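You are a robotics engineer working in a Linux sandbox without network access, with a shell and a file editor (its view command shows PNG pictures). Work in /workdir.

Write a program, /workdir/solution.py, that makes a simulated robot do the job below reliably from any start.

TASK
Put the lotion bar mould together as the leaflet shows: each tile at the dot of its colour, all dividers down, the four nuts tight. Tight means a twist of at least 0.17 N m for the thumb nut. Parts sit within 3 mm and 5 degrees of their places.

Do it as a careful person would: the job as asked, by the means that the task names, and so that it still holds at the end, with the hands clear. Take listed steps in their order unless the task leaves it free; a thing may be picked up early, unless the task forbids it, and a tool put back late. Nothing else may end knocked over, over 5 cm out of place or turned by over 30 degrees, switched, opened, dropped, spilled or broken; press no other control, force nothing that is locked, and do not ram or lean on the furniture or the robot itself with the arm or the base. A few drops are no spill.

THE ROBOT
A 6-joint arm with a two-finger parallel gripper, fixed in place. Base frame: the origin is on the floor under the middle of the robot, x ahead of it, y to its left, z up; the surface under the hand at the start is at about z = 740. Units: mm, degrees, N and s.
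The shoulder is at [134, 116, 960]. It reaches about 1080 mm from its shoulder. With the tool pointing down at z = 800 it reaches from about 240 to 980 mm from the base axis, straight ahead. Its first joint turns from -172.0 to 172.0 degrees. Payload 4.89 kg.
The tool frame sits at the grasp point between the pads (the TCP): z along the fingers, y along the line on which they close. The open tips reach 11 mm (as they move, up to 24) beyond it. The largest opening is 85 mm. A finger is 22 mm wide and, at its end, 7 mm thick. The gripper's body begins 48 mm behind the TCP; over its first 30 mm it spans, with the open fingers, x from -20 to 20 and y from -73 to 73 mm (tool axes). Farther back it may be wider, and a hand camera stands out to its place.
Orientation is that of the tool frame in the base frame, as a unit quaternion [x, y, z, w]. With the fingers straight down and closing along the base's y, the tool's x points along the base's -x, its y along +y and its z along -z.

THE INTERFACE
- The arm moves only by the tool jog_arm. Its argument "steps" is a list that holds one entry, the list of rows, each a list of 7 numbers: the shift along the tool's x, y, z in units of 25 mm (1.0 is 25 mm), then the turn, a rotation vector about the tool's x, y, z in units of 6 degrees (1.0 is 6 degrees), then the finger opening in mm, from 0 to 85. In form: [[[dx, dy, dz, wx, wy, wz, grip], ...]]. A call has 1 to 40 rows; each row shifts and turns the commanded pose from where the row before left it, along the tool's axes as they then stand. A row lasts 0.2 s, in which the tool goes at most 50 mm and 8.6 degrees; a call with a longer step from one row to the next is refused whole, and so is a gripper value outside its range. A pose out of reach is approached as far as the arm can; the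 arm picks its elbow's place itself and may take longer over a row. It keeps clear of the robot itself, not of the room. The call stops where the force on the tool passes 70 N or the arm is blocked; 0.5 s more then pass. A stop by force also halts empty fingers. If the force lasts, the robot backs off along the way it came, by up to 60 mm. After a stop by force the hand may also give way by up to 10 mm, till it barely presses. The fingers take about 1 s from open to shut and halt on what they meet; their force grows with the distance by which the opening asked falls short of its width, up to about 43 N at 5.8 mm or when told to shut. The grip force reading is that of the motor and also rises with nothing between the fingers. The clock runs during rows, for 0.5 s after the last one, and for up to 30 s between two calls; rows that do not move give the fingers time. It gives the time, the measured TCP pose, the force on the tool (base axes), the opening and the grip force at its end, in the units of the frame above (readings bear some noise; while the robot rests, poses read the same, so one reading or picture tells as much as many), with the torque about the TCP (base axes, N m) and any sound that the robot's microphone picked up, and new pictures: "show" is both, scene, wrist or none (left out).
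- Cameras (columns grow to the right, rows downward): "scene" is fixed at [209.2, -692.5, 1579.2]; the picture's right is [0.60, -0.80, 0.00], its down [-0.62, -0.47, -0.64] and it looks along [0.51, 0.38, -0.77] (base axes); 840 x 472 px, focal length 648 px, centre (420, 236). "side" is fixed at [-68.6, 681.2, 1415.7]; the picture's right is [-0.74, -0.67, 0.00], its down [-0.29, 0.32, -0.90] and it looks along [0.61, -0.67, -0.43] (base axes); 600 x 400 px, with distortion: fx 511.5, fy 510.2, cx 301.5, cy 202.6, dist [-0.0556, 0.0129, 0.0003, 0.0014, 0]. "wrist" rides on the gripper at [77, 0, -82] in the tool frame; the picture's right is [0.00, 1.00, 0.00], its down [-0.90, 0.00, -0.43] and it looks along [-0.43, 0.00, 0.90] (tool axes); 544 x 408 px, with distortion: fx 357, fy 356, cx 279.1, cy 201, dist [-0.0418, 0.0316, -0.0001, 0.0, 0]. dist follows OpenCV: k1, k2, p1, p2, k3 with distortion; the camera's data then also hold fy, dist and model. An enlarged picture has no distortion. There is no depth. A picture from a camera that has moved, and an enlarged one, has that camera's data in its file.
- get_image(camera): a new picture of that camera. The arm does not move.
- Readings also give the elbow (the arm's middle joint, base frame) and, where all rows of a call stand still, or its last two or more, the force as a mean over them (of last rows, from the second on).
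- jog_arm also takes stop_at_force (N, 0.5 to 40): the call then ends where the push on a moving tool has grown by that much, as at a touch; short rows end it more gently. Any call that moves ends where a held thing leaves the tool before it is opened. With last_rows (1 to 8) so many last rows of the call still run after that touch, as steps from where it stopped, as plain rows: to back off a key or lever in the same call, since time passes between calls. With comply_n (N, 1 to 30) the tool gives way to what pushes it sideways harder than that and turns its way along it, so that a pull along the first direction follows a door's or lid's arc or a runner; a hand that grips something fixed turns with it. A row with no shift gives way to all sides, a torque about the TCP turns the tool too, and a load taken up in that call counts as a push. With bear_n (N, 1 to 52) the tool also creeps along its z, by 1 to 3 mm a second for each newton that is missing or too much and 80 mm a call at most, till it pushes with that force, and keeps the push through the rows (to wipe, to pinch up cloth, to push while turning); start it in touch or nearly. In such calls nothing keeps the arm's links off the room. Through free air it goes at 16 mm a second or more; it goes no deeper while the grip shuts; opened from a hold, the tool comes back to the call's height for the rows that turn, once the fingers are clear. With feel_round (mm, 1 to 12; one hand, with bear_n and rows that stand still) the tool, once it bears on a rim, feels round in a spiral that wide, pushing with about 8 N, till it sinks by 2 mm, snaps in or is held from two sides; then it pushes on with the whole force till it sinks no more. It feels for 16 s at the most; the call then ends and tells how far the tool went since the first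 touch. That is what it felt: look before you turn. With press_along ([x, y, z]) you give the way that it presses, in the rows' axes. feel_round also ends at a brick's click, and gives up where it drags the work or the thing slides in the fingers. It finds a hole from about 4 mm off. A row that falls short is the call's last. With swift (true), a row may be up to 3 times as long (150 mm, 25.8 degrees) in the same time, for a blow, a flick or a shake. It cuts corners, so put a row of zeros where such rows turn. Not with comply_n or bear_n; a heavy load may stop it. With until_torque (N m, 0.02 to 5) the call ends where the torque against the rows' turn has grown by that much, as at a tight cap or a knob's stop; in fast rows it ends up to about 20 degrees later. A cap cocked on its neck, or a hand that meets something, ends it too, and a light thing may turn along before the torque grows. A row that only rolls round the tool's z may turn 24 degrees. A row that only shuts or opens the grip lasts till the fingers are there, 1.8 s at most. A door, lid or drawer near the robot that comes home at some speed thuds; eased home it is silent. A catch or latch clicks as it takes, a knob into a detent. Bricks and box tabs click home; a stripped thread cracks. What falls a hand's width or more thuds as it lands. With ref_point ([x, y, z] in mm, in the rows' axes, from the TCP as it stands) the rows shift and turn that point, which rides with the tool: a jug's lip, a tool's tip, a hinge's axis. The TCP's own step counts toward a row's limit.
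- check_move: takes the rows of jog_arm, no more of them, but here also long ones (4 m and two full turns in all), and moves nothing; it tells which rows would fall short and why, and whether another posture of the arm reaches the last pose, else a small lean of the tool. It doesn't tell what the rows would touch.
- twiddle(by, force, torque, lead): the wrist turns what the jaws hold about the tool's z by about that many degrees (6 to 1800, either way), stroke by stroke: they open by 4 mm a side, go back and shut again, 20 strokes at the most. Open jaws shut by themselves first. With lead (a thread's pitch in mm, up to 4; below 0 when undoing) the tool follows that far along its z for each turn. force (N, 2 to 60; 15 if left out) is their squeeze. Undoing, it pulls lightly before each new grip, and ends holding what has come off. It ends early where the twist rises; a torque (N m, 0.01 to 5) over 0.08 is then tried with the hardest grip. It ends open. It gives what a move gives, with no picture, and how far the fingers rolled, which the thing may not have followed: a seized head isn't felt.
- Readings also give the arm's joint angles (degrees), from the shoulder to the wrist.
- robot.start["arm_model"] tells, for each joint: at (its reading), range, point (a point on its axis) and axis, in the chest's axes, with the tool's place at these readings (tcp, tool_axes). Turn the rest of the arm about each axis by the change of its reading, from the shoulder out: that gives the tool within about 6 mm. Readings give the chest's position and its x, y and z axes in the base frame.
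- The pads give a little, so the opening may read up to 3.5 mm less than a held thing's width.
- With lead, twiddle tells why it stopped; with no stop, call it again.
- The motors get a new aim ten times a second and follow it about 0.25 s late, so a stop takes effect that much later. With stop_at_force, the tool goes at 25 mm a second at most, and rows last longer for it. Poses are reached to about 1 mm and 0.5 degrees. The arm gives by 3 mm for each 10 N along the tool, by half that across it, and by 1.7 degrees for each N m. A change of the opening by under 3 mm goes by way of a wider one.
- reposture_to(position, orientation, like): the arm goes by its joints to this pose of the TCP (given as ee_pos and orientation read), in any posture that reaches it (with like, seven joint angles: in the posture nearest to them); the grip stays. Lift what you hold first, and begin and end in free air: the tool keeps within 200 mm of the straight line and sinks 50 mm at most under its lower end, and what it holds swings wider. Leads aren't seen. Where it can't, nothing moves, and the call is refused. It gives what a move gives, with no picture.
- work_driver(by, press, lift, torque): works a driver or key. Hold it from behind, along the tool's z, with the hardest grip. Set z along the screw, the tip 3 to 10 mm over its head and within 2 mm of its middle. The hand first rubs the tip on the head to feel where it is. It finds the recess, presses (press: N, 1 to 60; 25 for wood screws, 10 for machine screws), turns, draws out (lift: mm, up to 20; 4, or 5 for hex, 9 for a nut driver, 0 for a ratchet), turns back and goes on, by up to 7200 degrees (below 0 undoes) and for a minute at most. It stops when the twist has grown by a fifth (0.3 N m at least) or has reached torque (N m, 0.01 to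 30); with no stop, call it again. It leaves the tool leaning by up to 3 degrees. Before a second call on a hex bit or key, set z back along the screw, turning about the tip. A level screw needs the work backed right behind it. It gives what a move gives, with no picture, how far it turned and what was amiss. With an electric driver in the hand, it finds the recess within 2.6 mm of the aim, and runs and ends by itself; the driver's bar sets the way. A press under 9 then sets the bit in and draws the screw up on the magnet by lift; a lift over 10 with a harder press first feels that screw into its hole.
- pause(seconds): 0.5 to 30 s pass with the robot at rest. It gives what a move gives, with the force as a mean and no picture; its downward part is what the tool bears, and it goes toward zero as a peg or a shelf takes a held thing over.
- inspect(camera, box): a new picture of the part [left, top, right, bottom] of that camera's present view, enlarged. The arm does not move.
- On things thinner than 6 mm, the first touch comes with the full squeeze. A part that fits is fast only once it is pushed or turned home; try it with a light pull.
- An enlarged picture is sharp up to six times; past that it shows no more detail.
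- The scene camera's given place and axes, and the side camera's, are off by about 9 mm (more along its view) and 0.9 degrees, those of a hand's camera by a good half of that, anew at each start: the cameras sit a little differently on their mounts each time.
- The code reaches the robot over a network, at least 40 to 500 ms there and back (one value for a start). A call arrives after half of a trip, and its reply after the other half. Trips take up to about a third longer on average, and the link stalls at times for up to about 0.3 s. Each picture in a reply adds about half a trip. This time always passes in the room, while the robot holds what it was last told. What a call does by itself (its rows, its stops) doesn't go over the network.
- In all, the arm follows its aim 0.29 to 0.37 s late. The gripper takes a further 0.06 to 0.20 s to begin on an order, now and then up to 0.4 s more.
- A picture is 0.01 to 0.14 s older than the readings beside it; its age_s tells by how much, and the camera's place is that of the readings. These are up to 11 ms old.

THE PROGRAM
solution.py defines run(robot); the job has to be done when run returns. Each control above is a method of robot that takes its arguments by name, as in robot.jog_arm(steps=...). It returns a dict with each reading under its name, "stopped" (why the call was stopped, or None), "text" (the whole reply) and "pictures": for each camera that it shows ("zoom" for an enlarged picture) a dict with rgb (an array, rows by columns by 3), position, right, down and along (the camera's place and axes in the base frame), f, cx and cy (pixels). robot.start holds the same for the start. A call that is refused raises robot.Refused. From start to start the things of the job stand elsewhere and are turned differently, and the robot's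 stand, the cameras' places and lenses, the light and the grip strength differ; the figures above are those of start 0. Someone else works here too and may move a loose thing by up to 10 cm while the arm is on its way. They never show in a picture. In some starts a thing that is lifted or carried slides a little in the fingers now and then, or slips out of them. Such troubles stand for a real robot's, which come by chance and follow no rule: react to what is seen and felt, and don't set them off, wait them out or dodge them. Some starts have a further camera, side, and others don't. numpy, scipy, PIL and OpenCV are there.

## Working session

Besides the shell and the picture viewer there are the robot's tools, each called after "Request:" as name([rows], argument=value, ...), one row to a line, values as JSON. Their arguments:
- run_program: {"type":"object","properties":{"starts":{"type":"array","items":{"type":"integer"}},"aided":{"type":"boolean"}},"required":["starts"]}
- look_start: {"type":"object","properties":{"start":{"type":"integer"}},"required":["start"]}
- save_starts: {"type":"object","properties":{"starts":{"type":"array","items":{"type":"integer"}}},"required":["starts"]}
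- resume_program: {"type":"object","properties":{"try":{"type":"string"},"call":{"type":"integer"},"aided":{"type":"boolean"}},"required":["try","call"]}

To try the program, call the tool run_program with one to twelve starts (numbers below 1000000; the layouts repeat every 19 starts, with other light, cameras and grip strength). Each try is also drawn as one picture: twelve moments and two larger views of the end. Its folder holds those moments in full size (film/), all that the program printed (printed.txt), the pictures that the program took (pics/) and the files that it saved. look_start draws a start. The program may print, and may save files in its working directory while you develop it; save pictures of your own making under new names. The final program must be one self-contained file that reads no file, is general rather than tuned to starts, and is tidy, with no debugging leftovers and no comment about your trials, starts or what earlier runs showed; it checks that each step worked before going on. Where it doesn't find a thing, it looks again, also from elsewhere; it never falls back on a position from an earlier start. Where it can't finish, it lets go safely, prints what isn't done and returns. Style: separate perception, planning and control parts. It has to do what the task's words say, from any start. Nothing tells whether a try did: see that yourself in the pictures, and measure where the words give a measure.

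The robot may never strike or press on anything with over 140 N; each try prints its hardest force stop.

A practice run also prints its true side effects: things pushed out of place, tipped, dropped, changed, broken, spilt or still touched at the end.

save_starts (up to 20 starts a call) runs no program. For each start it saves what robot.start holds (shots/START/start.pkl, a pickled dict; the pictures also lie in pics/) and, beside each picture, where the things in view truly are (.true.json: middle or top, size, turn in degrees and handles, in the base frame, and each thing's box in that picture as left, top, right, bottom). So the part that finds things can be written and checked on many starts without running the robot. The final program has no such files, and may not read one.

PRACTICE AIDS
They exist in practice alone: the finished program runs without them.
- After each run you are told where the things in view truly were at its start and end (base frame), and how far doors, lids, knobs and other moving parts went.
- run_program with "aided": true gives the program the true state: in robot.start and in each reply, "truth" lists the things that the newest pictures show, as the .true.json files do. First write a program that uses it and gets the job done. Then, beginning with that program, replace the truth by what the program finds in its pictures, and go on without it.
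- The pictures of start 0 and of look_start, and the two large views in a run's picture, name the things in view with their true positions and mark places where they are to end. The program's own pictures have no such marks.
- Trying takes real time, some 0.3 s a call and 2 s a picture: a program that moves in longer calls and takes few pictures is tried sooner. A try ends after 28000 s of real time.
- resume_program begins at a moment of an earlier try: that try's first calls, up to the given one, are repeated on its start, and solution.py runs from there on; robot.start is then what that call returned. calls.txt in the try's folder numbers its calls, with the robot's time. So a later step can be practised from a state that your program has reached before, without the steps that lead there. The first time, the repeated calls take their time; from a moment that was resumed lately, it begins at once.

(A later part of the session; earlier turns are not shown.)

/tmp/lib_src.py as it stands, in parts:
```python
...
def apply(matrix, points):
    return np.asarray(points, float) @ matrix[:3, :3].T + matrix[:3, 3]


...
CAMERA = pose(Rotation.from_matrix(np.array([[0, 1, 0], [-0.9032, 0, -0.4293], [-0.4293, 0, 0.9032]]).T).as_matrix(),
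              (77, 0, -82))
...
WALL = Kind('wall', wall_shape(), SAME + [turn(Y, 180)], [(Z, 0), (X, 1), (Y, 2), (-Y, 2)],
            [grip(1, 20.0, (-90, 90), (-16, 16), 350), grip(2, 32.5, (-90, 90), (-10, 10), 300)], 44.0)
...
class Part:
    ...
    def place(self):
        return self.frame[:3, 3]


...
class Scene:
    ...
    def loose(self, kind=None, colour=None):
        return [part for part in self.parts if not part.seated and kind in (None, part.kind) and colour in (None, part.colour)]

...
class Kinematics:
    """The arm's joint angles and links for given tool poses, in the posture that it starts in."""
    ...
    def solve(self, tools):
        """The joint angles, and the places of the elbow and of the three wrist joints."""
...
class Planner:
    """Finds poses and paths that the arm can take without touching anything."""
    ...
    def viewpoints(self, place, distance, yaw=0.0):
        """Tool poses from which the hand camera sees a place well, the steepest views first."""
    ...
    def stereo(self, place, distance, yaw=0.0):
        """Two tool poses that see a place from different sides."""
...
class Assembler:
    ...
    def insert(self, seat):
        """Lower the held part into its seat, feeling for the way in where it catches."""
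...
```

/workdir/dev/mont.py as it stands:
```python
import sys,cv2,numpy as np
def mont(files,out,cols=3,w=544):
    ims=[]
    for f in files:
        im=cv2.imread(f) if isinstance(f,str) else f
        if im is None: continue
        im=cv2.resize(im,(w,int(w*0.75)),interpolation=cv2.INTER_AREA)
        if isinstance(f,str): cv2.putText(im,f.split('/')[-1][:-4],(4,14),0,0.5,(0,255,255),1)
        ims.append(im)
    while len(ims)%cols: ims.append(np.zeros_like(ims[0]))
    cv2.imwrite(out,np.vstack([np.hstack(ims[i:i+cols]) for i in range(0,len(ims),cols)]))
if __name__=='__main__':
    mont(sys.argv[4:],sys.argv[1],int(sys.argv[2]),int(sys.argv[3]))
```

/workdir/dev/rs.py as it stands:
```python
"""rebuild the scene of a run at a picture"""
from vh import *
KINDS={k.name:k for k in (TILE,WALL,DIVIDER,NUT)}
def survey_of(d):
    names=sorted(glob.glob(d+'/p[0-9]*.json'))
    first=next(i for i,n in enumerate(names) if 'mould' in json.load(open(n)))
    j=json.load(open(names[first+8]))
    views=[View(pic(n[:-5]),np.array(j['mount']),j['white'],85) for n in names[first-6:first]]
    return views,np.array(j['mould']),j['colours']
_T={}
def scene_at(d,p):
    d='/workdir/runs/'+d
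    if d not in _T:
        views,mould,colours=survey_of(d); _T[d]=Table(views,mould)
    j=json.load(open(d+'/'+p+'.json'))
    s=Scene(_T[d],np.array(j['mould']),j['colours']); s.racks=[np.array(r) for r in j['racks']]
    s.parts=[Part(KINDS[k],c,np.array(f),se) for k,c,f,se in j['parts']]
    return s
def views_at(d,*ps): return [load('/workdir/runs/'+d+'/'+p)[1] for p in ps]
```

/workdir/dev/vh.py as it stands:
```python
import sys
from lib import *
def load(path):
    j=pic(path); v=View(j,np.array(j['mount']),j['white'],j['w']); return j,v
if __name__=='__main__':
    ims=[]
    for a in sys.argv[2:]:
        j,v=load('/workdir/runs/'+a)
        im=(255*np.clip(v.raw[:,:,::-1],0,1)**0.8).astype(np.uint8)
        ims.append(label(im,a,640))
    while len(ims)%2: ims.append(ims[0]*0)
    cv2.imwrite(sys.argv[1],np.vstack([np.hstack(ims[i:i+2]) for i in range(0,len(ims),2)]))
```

View /tmp/a.png

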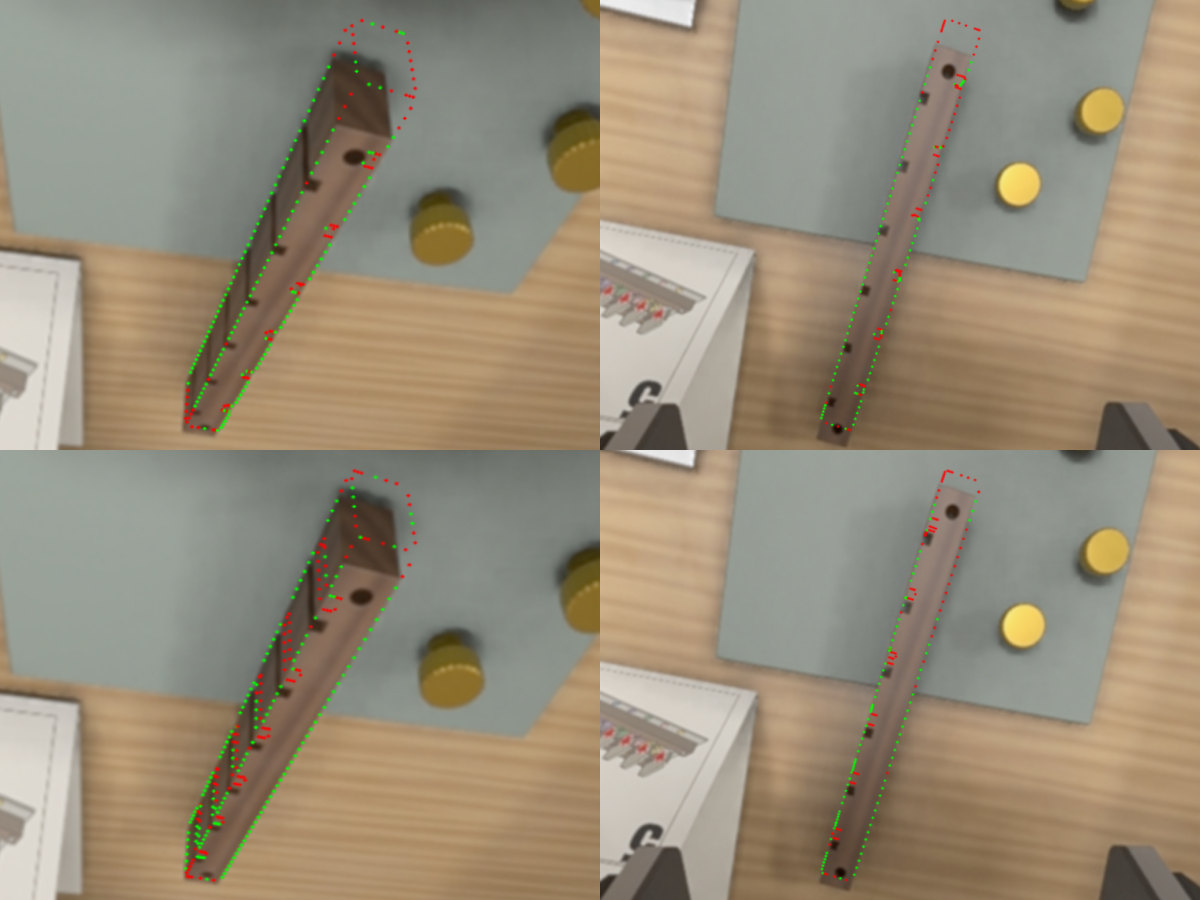

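```bash
cd /workdir/runs; for k in tile wall divider nut; do echo $k; grep -h "review True.*'$k'" 01[45]_start*/log.txt | awk '{print $NF}' | sort -n | tr '\n' ' ' | cut -c1-420; echo; done; echo before; grep -h "^  before" 01[45]_start*/log.txt | awk '{print $NF}' | sort -n | head -40 | tr '\n' ' '; echo; grep -E -A8 "held (t|thing)" 015_start5[235]/log.txt 015_start43/log.txt | grep -E "found|!!" | cut -c1-170; grep -B6 "did not shut\|no longer where\|met something" 015_start*/log.txt | grep -E "before|!!|pick" | cut -c1-160 | head -40
```

```text
tile
0.12 0.47 0.68 0.72 0.75 0.78 0.8 0.82 0.82 0.83 0.83 0.84 0.84 0.84 0.85 0.85 0.85 0.86 0.86 0.86 0.86 0.87 0.87 0.87 0.87 0.87 0.87 0.87 0.88 0.88 0.88 0.88 0.88 0.88 0.89 0.89 0.89 0.89 0.89 0.89 0.9 0.9 0.9 0.9 0.9 0.91 0.91 0.91 0.91 0.91 0.92 0.92 0.93 0.93 0.93 0.93 0.94 0.94 0.94 0.94 0.95 0.95 0.96 0.96 0.97 0.97 0.97 0.97 0.97 0.97 0.98 0.98 0.98 0.98 0.98 0.99 

wall
0.45 0.45 0.73 0.74 0.75 0.77 0.77 0.78 0.79 0.79 0.8 0.8 0.8 0.82 0.82 0.83 0.84 0.85 0.85 0.85 0.86 0.88 0.88 0.88 0.88 0.89 0.89 0.89 0.91 0.94 

divider
0.04 0.05 0.09 0.12 0.12 0.12 0.13 0.17 0.29 0.31 0.32 0.32 0.36 0.37 0.4 0.4 0.42 0.44 0.44 0.45 0.45 0.47 0.49 0.49 0.49 0.5 0.51 0.62 0.66 0.67 0.69 0.71 0.71 0.71 0.71 0.71 0.72 0.72 0.72 0.72 0.72 0.73 0.73 0.74 0.74 0.74 0.74 0.74 0.74 0.74 0.74 0.75 0.75 0.75 0.75 0.75 0.75 0.76 0.76 0.76 0.76 0.76 0.76 0.76 0.76 0.76 0.77 0.77 0.77 0.78 0.78 0.78 0.78 0.79 0.79 0.79 0.79 0.79 0.79 0.8 0.8 0.8 0.81 0.81 0.81 0

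nut
0.63 0.66 0.67 0.67 0.67 0.67 0.68 0.68 0.68 0.68 0.68 0.69 0.69 0.69 0.69 0.69 0.69 0.7 0.7 0.7 0.7 0.7 0.7 0.7 0.7 0.7 0.7 0.71 0.71 0.72 0.72 0.73 0.73 0.76 

before
0.06 0.12 0.53 0.56 0.58 0.59 0.64 0.65 0.66 0.66 0.68 0.69 0.69 0.69 0.7 0.7 0.71 0.72 0.72 0.73 0.73 0.73 0.73 0.74 0.74 0.74 0.74 0.75 0.75 0.76 0.76 0.77 0.77 0.77 0.78 0.78 0.79 0.79 0.79 0.79 
015_start52/log.txt:!! a move ended early: stopped in row 26: the held thing left the tool; the commanded pose is now the measured one
015_start52/log.txt-found pink [ 530. -341.  765.] ('tile', array([ 530., -342.,  745.])) 0.88
015_start52/log.txt:!! a move ended early: stopped in row 7: the held thing left the tool; the commanded pose is now the measured one
015_start52/log.txt-found white [ 792. -619.  765.] ('divider', array([ 784., -612.,  772.])) 0.76
015_start53/log.txt:!! a move ended early: stopped in row 25: the held thing left the tool; the commanded pose is now the measured one
015_start53/log.txt:!! a move ended early: stopped in row 8: the held thing left the tool; the commanded pose is now the measured one
015_start53/log.txt-found white [ 756. -508.  765.] ('divider', array([ 750., -504.,  772.])) 0.8
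015_start53/log.txt-found white [ 725. -775.  765.] ('divider', array([ 710., -814.,  751.])) 0.1
015_start55/log.txt:!! a move ended early: stopped in row 9: the held thing left the tool; the commanded pose is now the measured one
015_start55/log.txt-found pink [ 565. -183.  765.] ('tile', array([ 565., -184.,  755.])) 0.61
015_start43/log.txt:!! a move ended early: stopped in row 8: the held thing left the tool; the commanded pose is now the measured one
015_start43/log.txt-found brown [767. 200. 765.] ('wall', array([768., 200., 750.])) 0.74
015_start43/log.txt-found white [963. 118. 765.] ('divider', array([977., 158., 819.])) 0.05
015_start43/log.txt-found white [964. 205. 765.] ('divider', array([969., 174., 829.])) 0.06
015_start41/log.txt-  before [-0.7   0.16 -0.01] [-0.    0.    0.15] 0.58
015_start41/log.txt:!! the fingers did not shut on it as planned
015_start41/log.txt-  before [-0.37 -0.17 -0.  ] [ 0.    0.   -0.02] 0.66
015_start41/log.txt:!! the fingers did not shut on it as planned
015_start43/log.txt-  pick [ 537.5 -600.7  754.2] w 54.0 72.0 [ 0.   0.  18.1] lean 0 to [ 583. -272.  754.]
015_start43/log.txt-  before [0.58 0.02 0.  ] [-0.    0.    0.08] 0.12
015_start43/log.txt:!! it is no longer where it was seen
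015_start52/log.txt-  before [ 0.04  0.03 -0.02] [ 0.    0.   -0.03] 0.97
015_start52/log.txt:!! the fingers did not shut on it as planned
015_start53/log.txt-  pick [ 586.8 -564.2  754.2] w 54.0 72.0 [ 0.   0.  18.1] lean 0 to [ 634. -271.  753.]
015_start53/log.txt-  before [-0.04  0.46 -0.  ] [-0.    0.    0.14] 0.06
015_start53/log.txt:!! it is no longer where it was seen
```

```bash
cd /workdir/dev; export OMP_NUM_THREADS=1; sed -n 729,739p ../runs/015_start43/log.txt | cut -c1-170; grep -m1 "check would" ../runs/015_start46/log.txt | cut -c1-400; grep -h "check would" ../runs/01[45]*/log.txt | wc -l; cat > /tmp/s.py <<'EOF'
import sys; sys.path.insert(0,'/workdir/dev')
from rs import *
import lib
lib.log=lambda *a:None
d='015_start43'; last=sorted(glob.glob('/workdir/runs/'+d+'/p[0-9]*.json'))[-1][-9:-5]; s=scene_at(d,last)
print([(p.kind.name,p.place.round()) for p in s.loose()])
st=pickle.load(open('/workdir/shots/8/start.pkl','rb')); kin=Kinematics(st); print(st['chest position'],kin.base)
s=scene_at('015_start46','p058'); pl=Planner(kin,s)
P=np.array([382.1,-98.3,756.1])
for t in pl.viewpoints(P,210+WALL.shape.radius):
    j,l=kin.solve(t); print(t[:3,3].round(),j.round(),[x.round().tolist() for x in l[1:]], apply(t,CAMERA[:3,3]).round())
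print([t[:3,3].round() for t in pl.stereo(P,210+WALL.shape.radius)])
EOF
python3 /tmp/s.py
```

```text
== divider 6 0
    jog 20 [ 647.2 -715.4  892.3] err [ 1.8  0.7 -0.2] 0.2 F [0.3, 0.3, -0.2] w 85.1 t 1280.0   
    p118 bias [ 0.23 -0.01 -0.16]
    jog 7 [ 647.2 -715.4  892.3] err [ 0.3 -0.3  0.2] 0.2 F [-0.4, -1.2, -0.5] w 85.1 t 1283.5   
    p119 bias [ 0.27  0.09 -0.17]
  review True white [ 645.7 -798.3  763.2] ('divider', array([ 629.7, -841.1,  773.6]), array([2.4, 1. ])) 0.05
!! there is no room to look at a part
    jog 11 [ 647.8 -690.3  935.6] err [-0.1 -0.5 -1.3] 0.2 F [0.0, -1.2, -0.2] w 85.1 t 1291.8 {'stop_at_force': 20}  
== divider 6 1
!! there is no room to look at a part
    jog 11 [ 648.3 -665.4  978.6] err [-0.   0.1 -0.3] 0.1 F [-0.5, 0.0, 0.1] w 85.1 t 1295.1 {'stop_at_force': 20}  
    check would fall short: row 4, 5, 6 (row 4: the arm would meet the robot's body; short by 30.0 mm and 17.0 degrees; no clear posture reaches the last pose from here; it does with the tool turned by [-6.0, 2
8
[('nut', array([649., 115., 762.])), ('nut', array([643., 228., 753.])), ('nut', array([522., 151., 762.])), ('nut', array([583., 150., 762.])), ('divider', array([ 971., -795.,  767.])), ('divider', array([ 646., -798.,  763.]))]
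[0.1, 0.2, 960.0] [60.1  0.2  0. ]
[ 407. -105.  987.] [-35.  -8. 118.  96.  95. -20.] [[312.0, -175.0, 1246.0], [388.0, -65.0, 1246.0], [468.0, -120.0, 1221.0]] [ 356.  -92. 1086.]
[405. -87. 987.] [-28. -11. 122. 102. 102. -52.] [[312.0, -133.0, 1237.0], [375.0, -14.0, 1237.0], [462.0, -60.0, 1221.0]] [ 358. -110. 1086.]
[ 397. -119.  987.] [-44. -11. 120.  95.  87.  10.] [[271.0, -201.0, 1247.0], [364.0, -104.0, 1247.0], [434.0, -170.0, 1221.0]] [ 366.  -76. 1086.]
[348. -90. 986.] [-44. -29. 134. 105.  90. -29.] [[184.0, -118.0, 1228.0], [276.0, -21.0, 1228.0], [348.0, -90.0, 1228.0]] [ 274.  -70. 1068.]
[393. -75. 987.] [-25. -18. 129. 111. 105. -90.] [[272.0, -97.0, 1221.0], [328.0, 24.0, 1221.0], [419.0, -18.0, 1221.0]] [ 371. -123. 1086.]
[ 380. -124.  987.] [-52. -18. 126.  97.  80.  41.] [[209.0, -191.0, 1241.0], [315.0, -109.0, 1241.0], [375.0, -187.0, 1221.0]] [ 384.  -71. 1086.]
[ 351. -113.  986.] [-47. -27. 133. 106.  90. -72.] [[185.0, -132.0, 1228.0], [282.0, -40.0, 1228.0], [351.0, -113.0, 1228.0]] [ 281. -147. 1068.]
[362. -70. 986.] [-39. -28. 134. 106.  90.  16.] [[200.0, -112.0, 1228.0], [284.0, -7.0, 1228.0], [362.0, -70.0, 1228.0]] [ 317.   -7. 1068.]
[292. -75. 969.] [-67. -60. 148.  97.  78. -52.] [[69.0, -21.0, 1187.0], [192.0, 31.0, 1187.0], [231.0, -59.0, 1203.0]] [ 199.  -51. 1029.]
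[ 368. -130.  986.] [ -47.  -23.  131.  108.   90. -112.] [[202.0, -149.0, 1228.0], [299.0, -57.0, 1228.0], [368.0, -130.0, 1228.0]] [ 336. -200. 1068.]
[385. -64. 986.] [-35. -24. 132. 108.  90.  59.] [[226.0, -116.0, 1228.0], [303.0, -6.0, 1228.0], [385.0, -64.0, 1228.0]] [ 391.   13. 1068.]
[ 298. -139.  969.] [ -75.  -41.  142.   98.   75. -101.] [[87.0, -103.0, 1208.0], [216.0, -69.0, 1208.0], [242.0, -166.0, 1203.0]] [ 212. -180. 1029.]
[328. -23. 969.] [-28. -42. 146. 117.  97.  26.] [[143.0, -44.0, 1180.0], [206.0, 74.0, 1180.0], [291.0, 28.0, 1203.0]] [ 272.   55. 1029.]
[ 344. -183.  969.] [ -65.  -19.  130.  101.   79. -132.] [[155.0, -206.0, 1220.0], [277.0, -151.0, 1220.0], [318.0, -240.0, 1203.0]] [ 304. -270. 1029.]
[389.  -5. 969.] [-14. -20. 134. 117. 105.  80.] [[265.0, -50.0, 1199.0], [297.0, 81.0, 1199.0], [394.0, 57.0, 1203.0]] [ 397.   90. 1029.]
[ 251. -161.  938.] [-105.  -43.  146.   82.   68. -135.] [[37.0, -88.0, 1183.0], [166.0, -123.0, 1183.0], [142.0, -213.0, 1148.0]] [ 154. -207.  970.]
[ 322. -230.  938.] [ -78.   -7.  127.   95.   73. -147.] [[122.0, -281.0, 1190.0], [253.0, -252.0, 1190.0], [272.0, -341.0, 1148.0]] [ 278. -329.  970.]
[393.  46. 938.] [  5.  -9. 133. 119. 120. 101.] [[316.0, 24.0, 1157.0], [304.0, 158.0, 1157.0], [403.0, 167.0, 1148.0]] [402. 154. 970.]
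[array([ 251., -161.,  938.]), array([ 407., -105.,  987.])]
```

View /workdir/runs/015_start46/film.png

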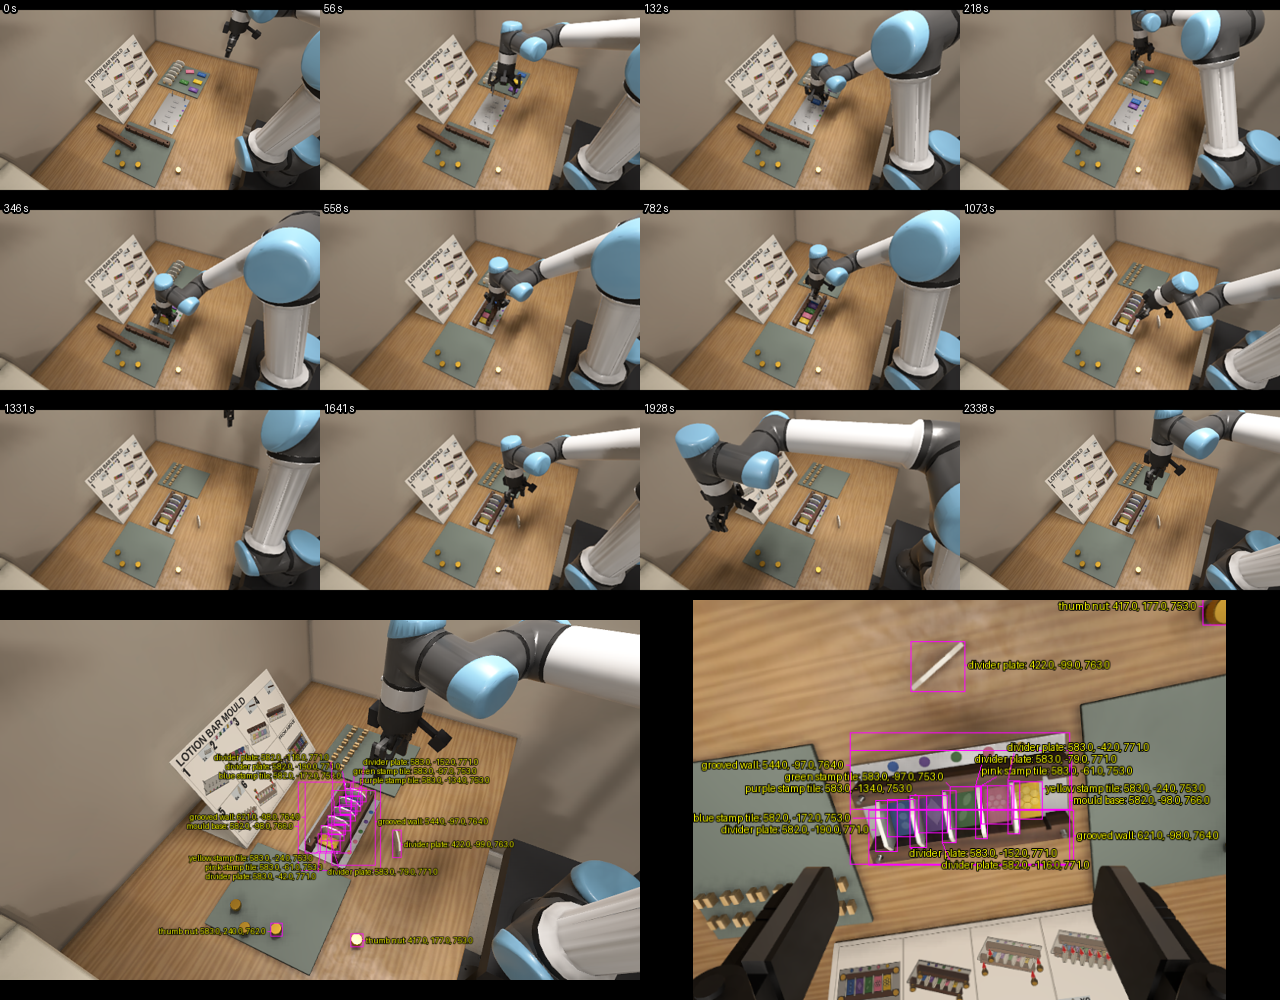

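```bash
cd /workdir/dev; wc -l src/*.py; cat src/a_geometry.py src/b_models.py
```

```text
  104 src/a_geometry.py
  207 src/b_models.py
  213 src/c1_view.py
  102 src/c2_fit.py
   74 src/c3_table.py
  251 src/c4_scene.py
  343 src/d_planning.py
  113 src/e_control.py
  372 src/f_task.py
 1779 total
"""Assemble the lotion bar mould in the leaflet's order: tiles, walls, dividers, nuts.

Units are mm, degrees and N. A pose is a 4 x 4 matrix, in the robot's base frame unless named otherwise.
"""
import contextlib
import functools
import itertools
from dataclasses import dataclass

import cv2
import numpy as np
from scipy import ndimage
from scipy.optimize import least_squares
from scipy.spatial import ConvexHull, QhullError
from scipy.spatial.transform import Rotation

# ======================================================================================================
# Geometry
# ======================================================================================================

X, Y, Z = np.eye(3)


class Trouble(Exception):
    """A step did not work out."""


SETBACKS = (Trouble, ValueError, cv2.error, QhullError)


def pose(rotation=None, position=(0, 0, 0)):
    matrix = np.eye(4)
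    if rotation is not None:
        matrix[:3, :3] = rotation
    matrix[:3, 3] = position
    return matrix


def shift(x, y, z):
    return pose(position=(x, y, z))


def turn(axis, degrees):
    return pose(cv2.Rodrigues(np.radians(degrees) * np.asarray(axis, float))[0])


def twist(vector):
    """The pose of a shift (mm) followed by a rotation vector (degrees)."""
    return pose(cv2.Rodrigues(np.radians(vector[3:6]))[0], vector[:3])


def inverse(matrix):
    return pose(matrix[:3, :3].T, -matrix[:3, :3].T @ matrix[:3, 3])


def apply(matrix, points):
    return np.asarray(points, float) @ matrix[:3, :3].T + matrix[:3, 3]


def unit(vector):
    vector = np.asarray(vector, float)
    return vector / np.maximum(np.linalg.norm(vector, axis=-1, keepdims=True), 1e-12)


def rotation_vector(matrix):
    return Rotation.from_matrix(matrix[:3, :3]).as_rotvec(degrees=True)


def difference(first, second):
    """Distance and angle between two poses."""
    step = inverse(first) @ second
    return np.linalg.norm(step[:3, 3]), np.linalg.norm(rotation_vector(step))


def between(first, second, share):
    rotation = first[:3, :3] @ turn(rotation_vector(inverse(first) @ second), share)[:3, :3]
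    return pose(rotation, first[:3, 3] + share * (second[:3, 3] - first[:3, 3]))


def angle(first, second):
    return np.degrees(np.arccos(np.clip(unit(first) @ unit(second), -1, 1)))


def wrap(degrees):
    return (degrees + 180) % 360 - 180


def heading(vector):
    return np.degrees(np.arctan2(vector[1], vector[0]))


def swing(source, goal):
    """The least rotation that takes one direction to another."""
    axis = np.cross(source, goal)
    if np.linalg.norm(axis) < 1e-6:
        axis = np.cross(source, np.eye(3)[np.argmin(np.abs(source))])
    return turn(unit(axis), angle(source, goal))


def downward(yaw, pitch=0.0):
    """Tool orientation: fingers down, camera toward the robot at yaw 0; positive pitch draws the tips back."""
    return turn(Z, yaw) @ turn(Y, 180 + pitch)


# ======================================================================================================
# Models: the hand, the mould and its parts
# ======================================================================================================

class Solid:
    """A convex piece of a body."""

    def __init__(self, corners):
        self.corners = np.asarray(corners, float)
        hull = ConvexHull(self.corners)
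        self.planes = np.unique(hull.equations.round(5), axis=0)
        self.edges = []
        for face, (vertices, neighbours) in enumerate(zip(hull.simplices, hull.neighbors)):
            for opposite, other in enumerate(neighbours):
                normals = hull.equations[[face, other], :3]
                if face < other and normals[0] @ normals[1] < 0.9995:
                    self.edges.append((*self.corners[np.delete(vertices, opposite)], normals))

    def distance(self, points):
        """Signed distance of points from the surface, somewhat short off edges and corners."""
        return (points @ self.planes[:, :3].T + self.planes[:, 3]).max(-1)

    def hides(self, points, eye, margin):
        """Whether the solid, grown by the margin, lies between each point and the eye."""
        near = points @ self.planes[:, :3].T + self.planes[:, 3] - margin
        far = self.planes[:, :3] @ eye + self.planes[:, 3] - margin
        crossing = near / np.where(near == far, 1e-9, near - far)
        enter = np.where(near > 0, np.where(far > 0, 2, crossing), 0).max(1)
        leave = np.where((near <= 0) & (far > 0), crossing, 1).min(1)
        return enter < leave


def box(xs, ys, zs):
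    return Solid(list(itertools.product(xs, ys, zs)))


def lathe(profile, sides=24, at=(0, 0)):
    """A round solid from (radius, height) pairs."""
    angles = np.linspace(0, 2 * np.pi, sides, endpoint=False)
    return Solid([(at[0] + r * np.cos(a), at[1] + r * np.sin(a), z) for r, z in profile for a in angles])


class Shape:
    """A body made of convex solids, with points along its edges."""

    def __init__(self, solids, spacing=2.5):
        self.solids = solids
        self.corners = np.vstack([solid.corners for solid in solids])
        self.radius = np.linalg.norm(self.corners, axis=1).max()
        self.hull = Solid(self.corners)
        points, tangents, normals = [], [], []
        for solid in solids:
            for start, end, pair in solid.edges:
                length = np.linalg.norm(end - start)
                if length < 1.4:
                    continue
                count = max(int(round(length / (spacing if length > 8 else 1.6))), 1)
                shares = (np.arange(count) + 1) / (count + 1)
                along = start + shares[:, None] * (end - start)
                for other in solids:
                    along = along if other is solid else along[other.distance(along) > 0.01]
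                points += list(along)
                tangents += [(end - start) / length] * len(along)
                normals += [pair] * len(along)
        self.points, self.tangents, self.normals = np.array(points), np.array(tangents), np.array(normals)
        self.sharp = np.einsum('ni,ni->n', self.normals[:, 0], self.normals[:, 1]) < 0.8

    def bottom(self, frame):
        return apply(frame, self.corners)[:, 2].min()

    def top(self, frame):
        return apply(frame, self.corners)[:, 2].max()


def rest_on(shape, rotation, x, y, level):
    """The pose in which a shape, turned as given, stands on a level."""
    return shift(x, y, level - shape.bottom(rotation)) @ rotation


@dataclass(eq=False)
class Grip:
    """Two faces to hold a part by: the axis across them, their distance, and points that they cover."""
    axis: np.ndarray
    width: float
    faces: np.ndarray
    ample: int


def grip(axis, width, first, second, ample):
    """A grip along the x, y or z axis (0, 1, 2), on faces that span two ranges of the other axes."""
    grid = np.array(list(itertools.product(*(np.arange(low, high + 0.1, 1.0) for low, high in (first, second)))))
    return Grip(np.eye(3)[axis], width, np.insert(grid, axis, 0, axis=1), ample)


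@dataclass(eq=False)
class Kind:
    """A sort of part. It is upright with its z axis up, and it is fitted by its first grip, along y."""
    name: str
    shape: Shape
    symmetries: list
    rests: list         # the directions that can point up, each with the quarter turns from there to upright
    grips: list
    entry: float        # how far above its seat it first meets the mould

    def rest_of(self, frame):
        """The nearest way of resting: its tilt from there, its quarter turns from upright, its up direction."""
        return min(((angle(frame[:3, :3] @ symmetry[:3, :3] @ up, Z), turns, symmetry[:3, :3] @ up)
                    for up, turns in self.rests for symmetry in self.symmetries), key=lambda rest: rest[0])

    def nearest(self, frame, reference):
        """Of the poses that look like this one, the one turned least from the reference."""
        return max((frame @ symmetry for symmetry in self.symmetries),
                   key=lambda twin: np.sum(twin[:3, :3] * reference[:3, :3]))

    def orientations(self):
        """For each way of resting, the distinct ways of being turned about the vertical."""
        groups = []
        for up, _ in self.rests:
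            fold = sum(np.allclose(symmetry[:3, :3] @ up, up) for symmetry in self.symmetries)
            groups.append([turn(Z, yaw) @ swing(up, Z) for yaw in np.arange(0, 360 / fold, 10 if fold < 3 else 360)])
        return groups


TABLE_HEIGHT = 740.0
MAT_THICKNESS = 9.0
CAMERA = pose(Rotation.from_matrix(np.array([[0, 1, 0], [-0.9032, 0, -0.4293], [-0.4293, 0, 0.9032]]).T).as_matrix(),
              (77, 0, -82))
HAND = [box((-20, 20), (-45, 45), (-95, -48)), lathe([(40, -300), (40, -78)], 8),
        box((30, 97), (-15, 15), (-118, -76)), box((-55, -30), (-22, 22), (-120, -79))]
LINK = lathe([(50, -0.5), (50, 0.5)], 8)
TABLE_TOP = box((-3000, 3000), (-3000, 3000), (0, TABLE_HEIGHT))

# The mould's frame lies in the middle of the plate's top, with x across the plate, away from the dots.
PLATE = box((-68, 68), (-125, 125), (-8, 0))
PITCH = 37.0
DOT_RADIUS = 6.5
DOTS = np.array([[-59.0, PITCH * k, 0] for k in range(-2, 3)])
DOT = lathe([(DOT_RADIUS + 1, -0.1), (DOT_RADIUS + 1, 0)], 12)
HUES = {'yellow': 47, 'green': 115, 'blue': 216, 'purple': 270, 'pink': 343}
STUDS = [(-39.0, -109.0), (39.0, -109.0), (39.0, 109.0), (-39.0, 109.0)]
FITTINGS = ([lathe([(3, 0), (3, 44)], 8, stud) for stud in STUDS]
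            + [box((-14.5, 14.5), (y - 4, y + 4), (0, 4.5)) for y in DOTS[:, 1]])
GROOVES = PITCH * (np.arange(6) - 2.5)
WALL_OFFSET = 38.0
RACK = [box(xs, ys, (-23.2, -12)) for xs in ((-28, -10), (10, 28)) for ys in ((-12, -2.8), (2.8, 12))]


def wall_shape():
    teeth = np.concatenate([[-120], np.add.outer(GROOVES, [-3.1, 3.1]).ravel(), [120]]).reshape(-1, 2)
    height = (-16.25, 16.25)
    return Shape([box((-120, 120), (-10, 5.1), height)] + [box(xs, (5.1, 10), height) for xs in teeth], spacing=5)


def divider_shape():
    outline = [(32.35, -23.2), (32.35, 9.2), (18, 23.2)]
    return Shape([Solid([(side * x, y, z) for x, z in outline for side in (-1, 1) for y in (-2.4, 2.4)])])


def nut_shape():
    return Shape([lathe([(7.5, -12.7), (7.5, 0.9)]), lathe([(12.5, 0.9), (12.5, 11.6), (11.6, 12.7)])])


SAME = [pose()]
TILE = Kind('tile', Shape([box((-15.3, 15.3), (-27, 27), (-5.2, 5.2))]), SAME + [turn(Z, 180)],
            [(Z, 0), (X, 1), (Y, 1), (-Z, 2)],
            [grip(1, 54.0, (-15, 15), (-5, 5), 170), grip(0, 30.6, (-15, 15), (-5, 5), 170)], 5.0)
WALL = Kind('wall', wall_shape(), SAME + [turn(Y, 180)], [(Z, 0), (X, 1), (Y, 2), (-Y, 2)],
            [grip(1, 20.0, (-90, 90), (-16, 16), 350), grip(2, 32.5, (-90, 90), (-10, 10), 300)], 44.0)
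DIVIDER = Kind('divider', divider_shape(), SAME + [turn(Z, 180)], [(Z, 0), (X, 1), (Y, 1), (-Z, 2)],
               [grip(1, 5.0, (-18, 18), (-23, 23), 370), grip(0, 64.7, (-2, 2), (-23, 9), 60)], 32.5)
NUT = Kind('nut', nut_shape(), [turn(Z, yaw) for yaw in range(0, 360, 15)], [(Z, 0), (X, 1), (-Z, 2)],
           [grip(1, 25.0, (-4, 4), (1, 11), 80)], 11.5)
COLOURS = {colour: [TILE] for colour in HUES} | {'yellow': [TILE, NUT], 'brown': [WALL], 'white': [DIVIDER]}


@dataclass(eq=False)
class Part:
    kind: Kind
    colour: str
    frame: np.ndarray
    seated: bool = False

    @property
    def place(self):
        return self.frame[:3, 3]


def tip_reach(opening):
    """How far the finger tips stand out beyond the TCP."""
    link = 57.15
    return 24 - link + np.sqrt(link ** 2 - (opening / 2 - 6.2) ** 2)


@functools.lru_cache(maxsize=None)
def finger_solids(opening):
    """Pad, finger back and links of both fingers, in the tool frame."""
    tip, half, solids = tip_reach(opening), opening / 2, []
    for side in (-1, 1):
        links = [(half + 1, tip - 38), (half + 14, tip - 33), (half + 31, tip - 42), (half + 33, tip - 52),
                 (max(half + 28, 62), -72), (44, -95), (6, -76)]
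        solids += [box((-11, 11), (side * half, side * (half + 7)), (tip - 38, tip)),
                   box((-11, 11), (side * (half + 7), side * (half + 13.5)), (tip - 38, tip - 6)),
                   Solid([(x, side * y, z) for x in (-19, 19) for y, z in links])]
    return solids
```

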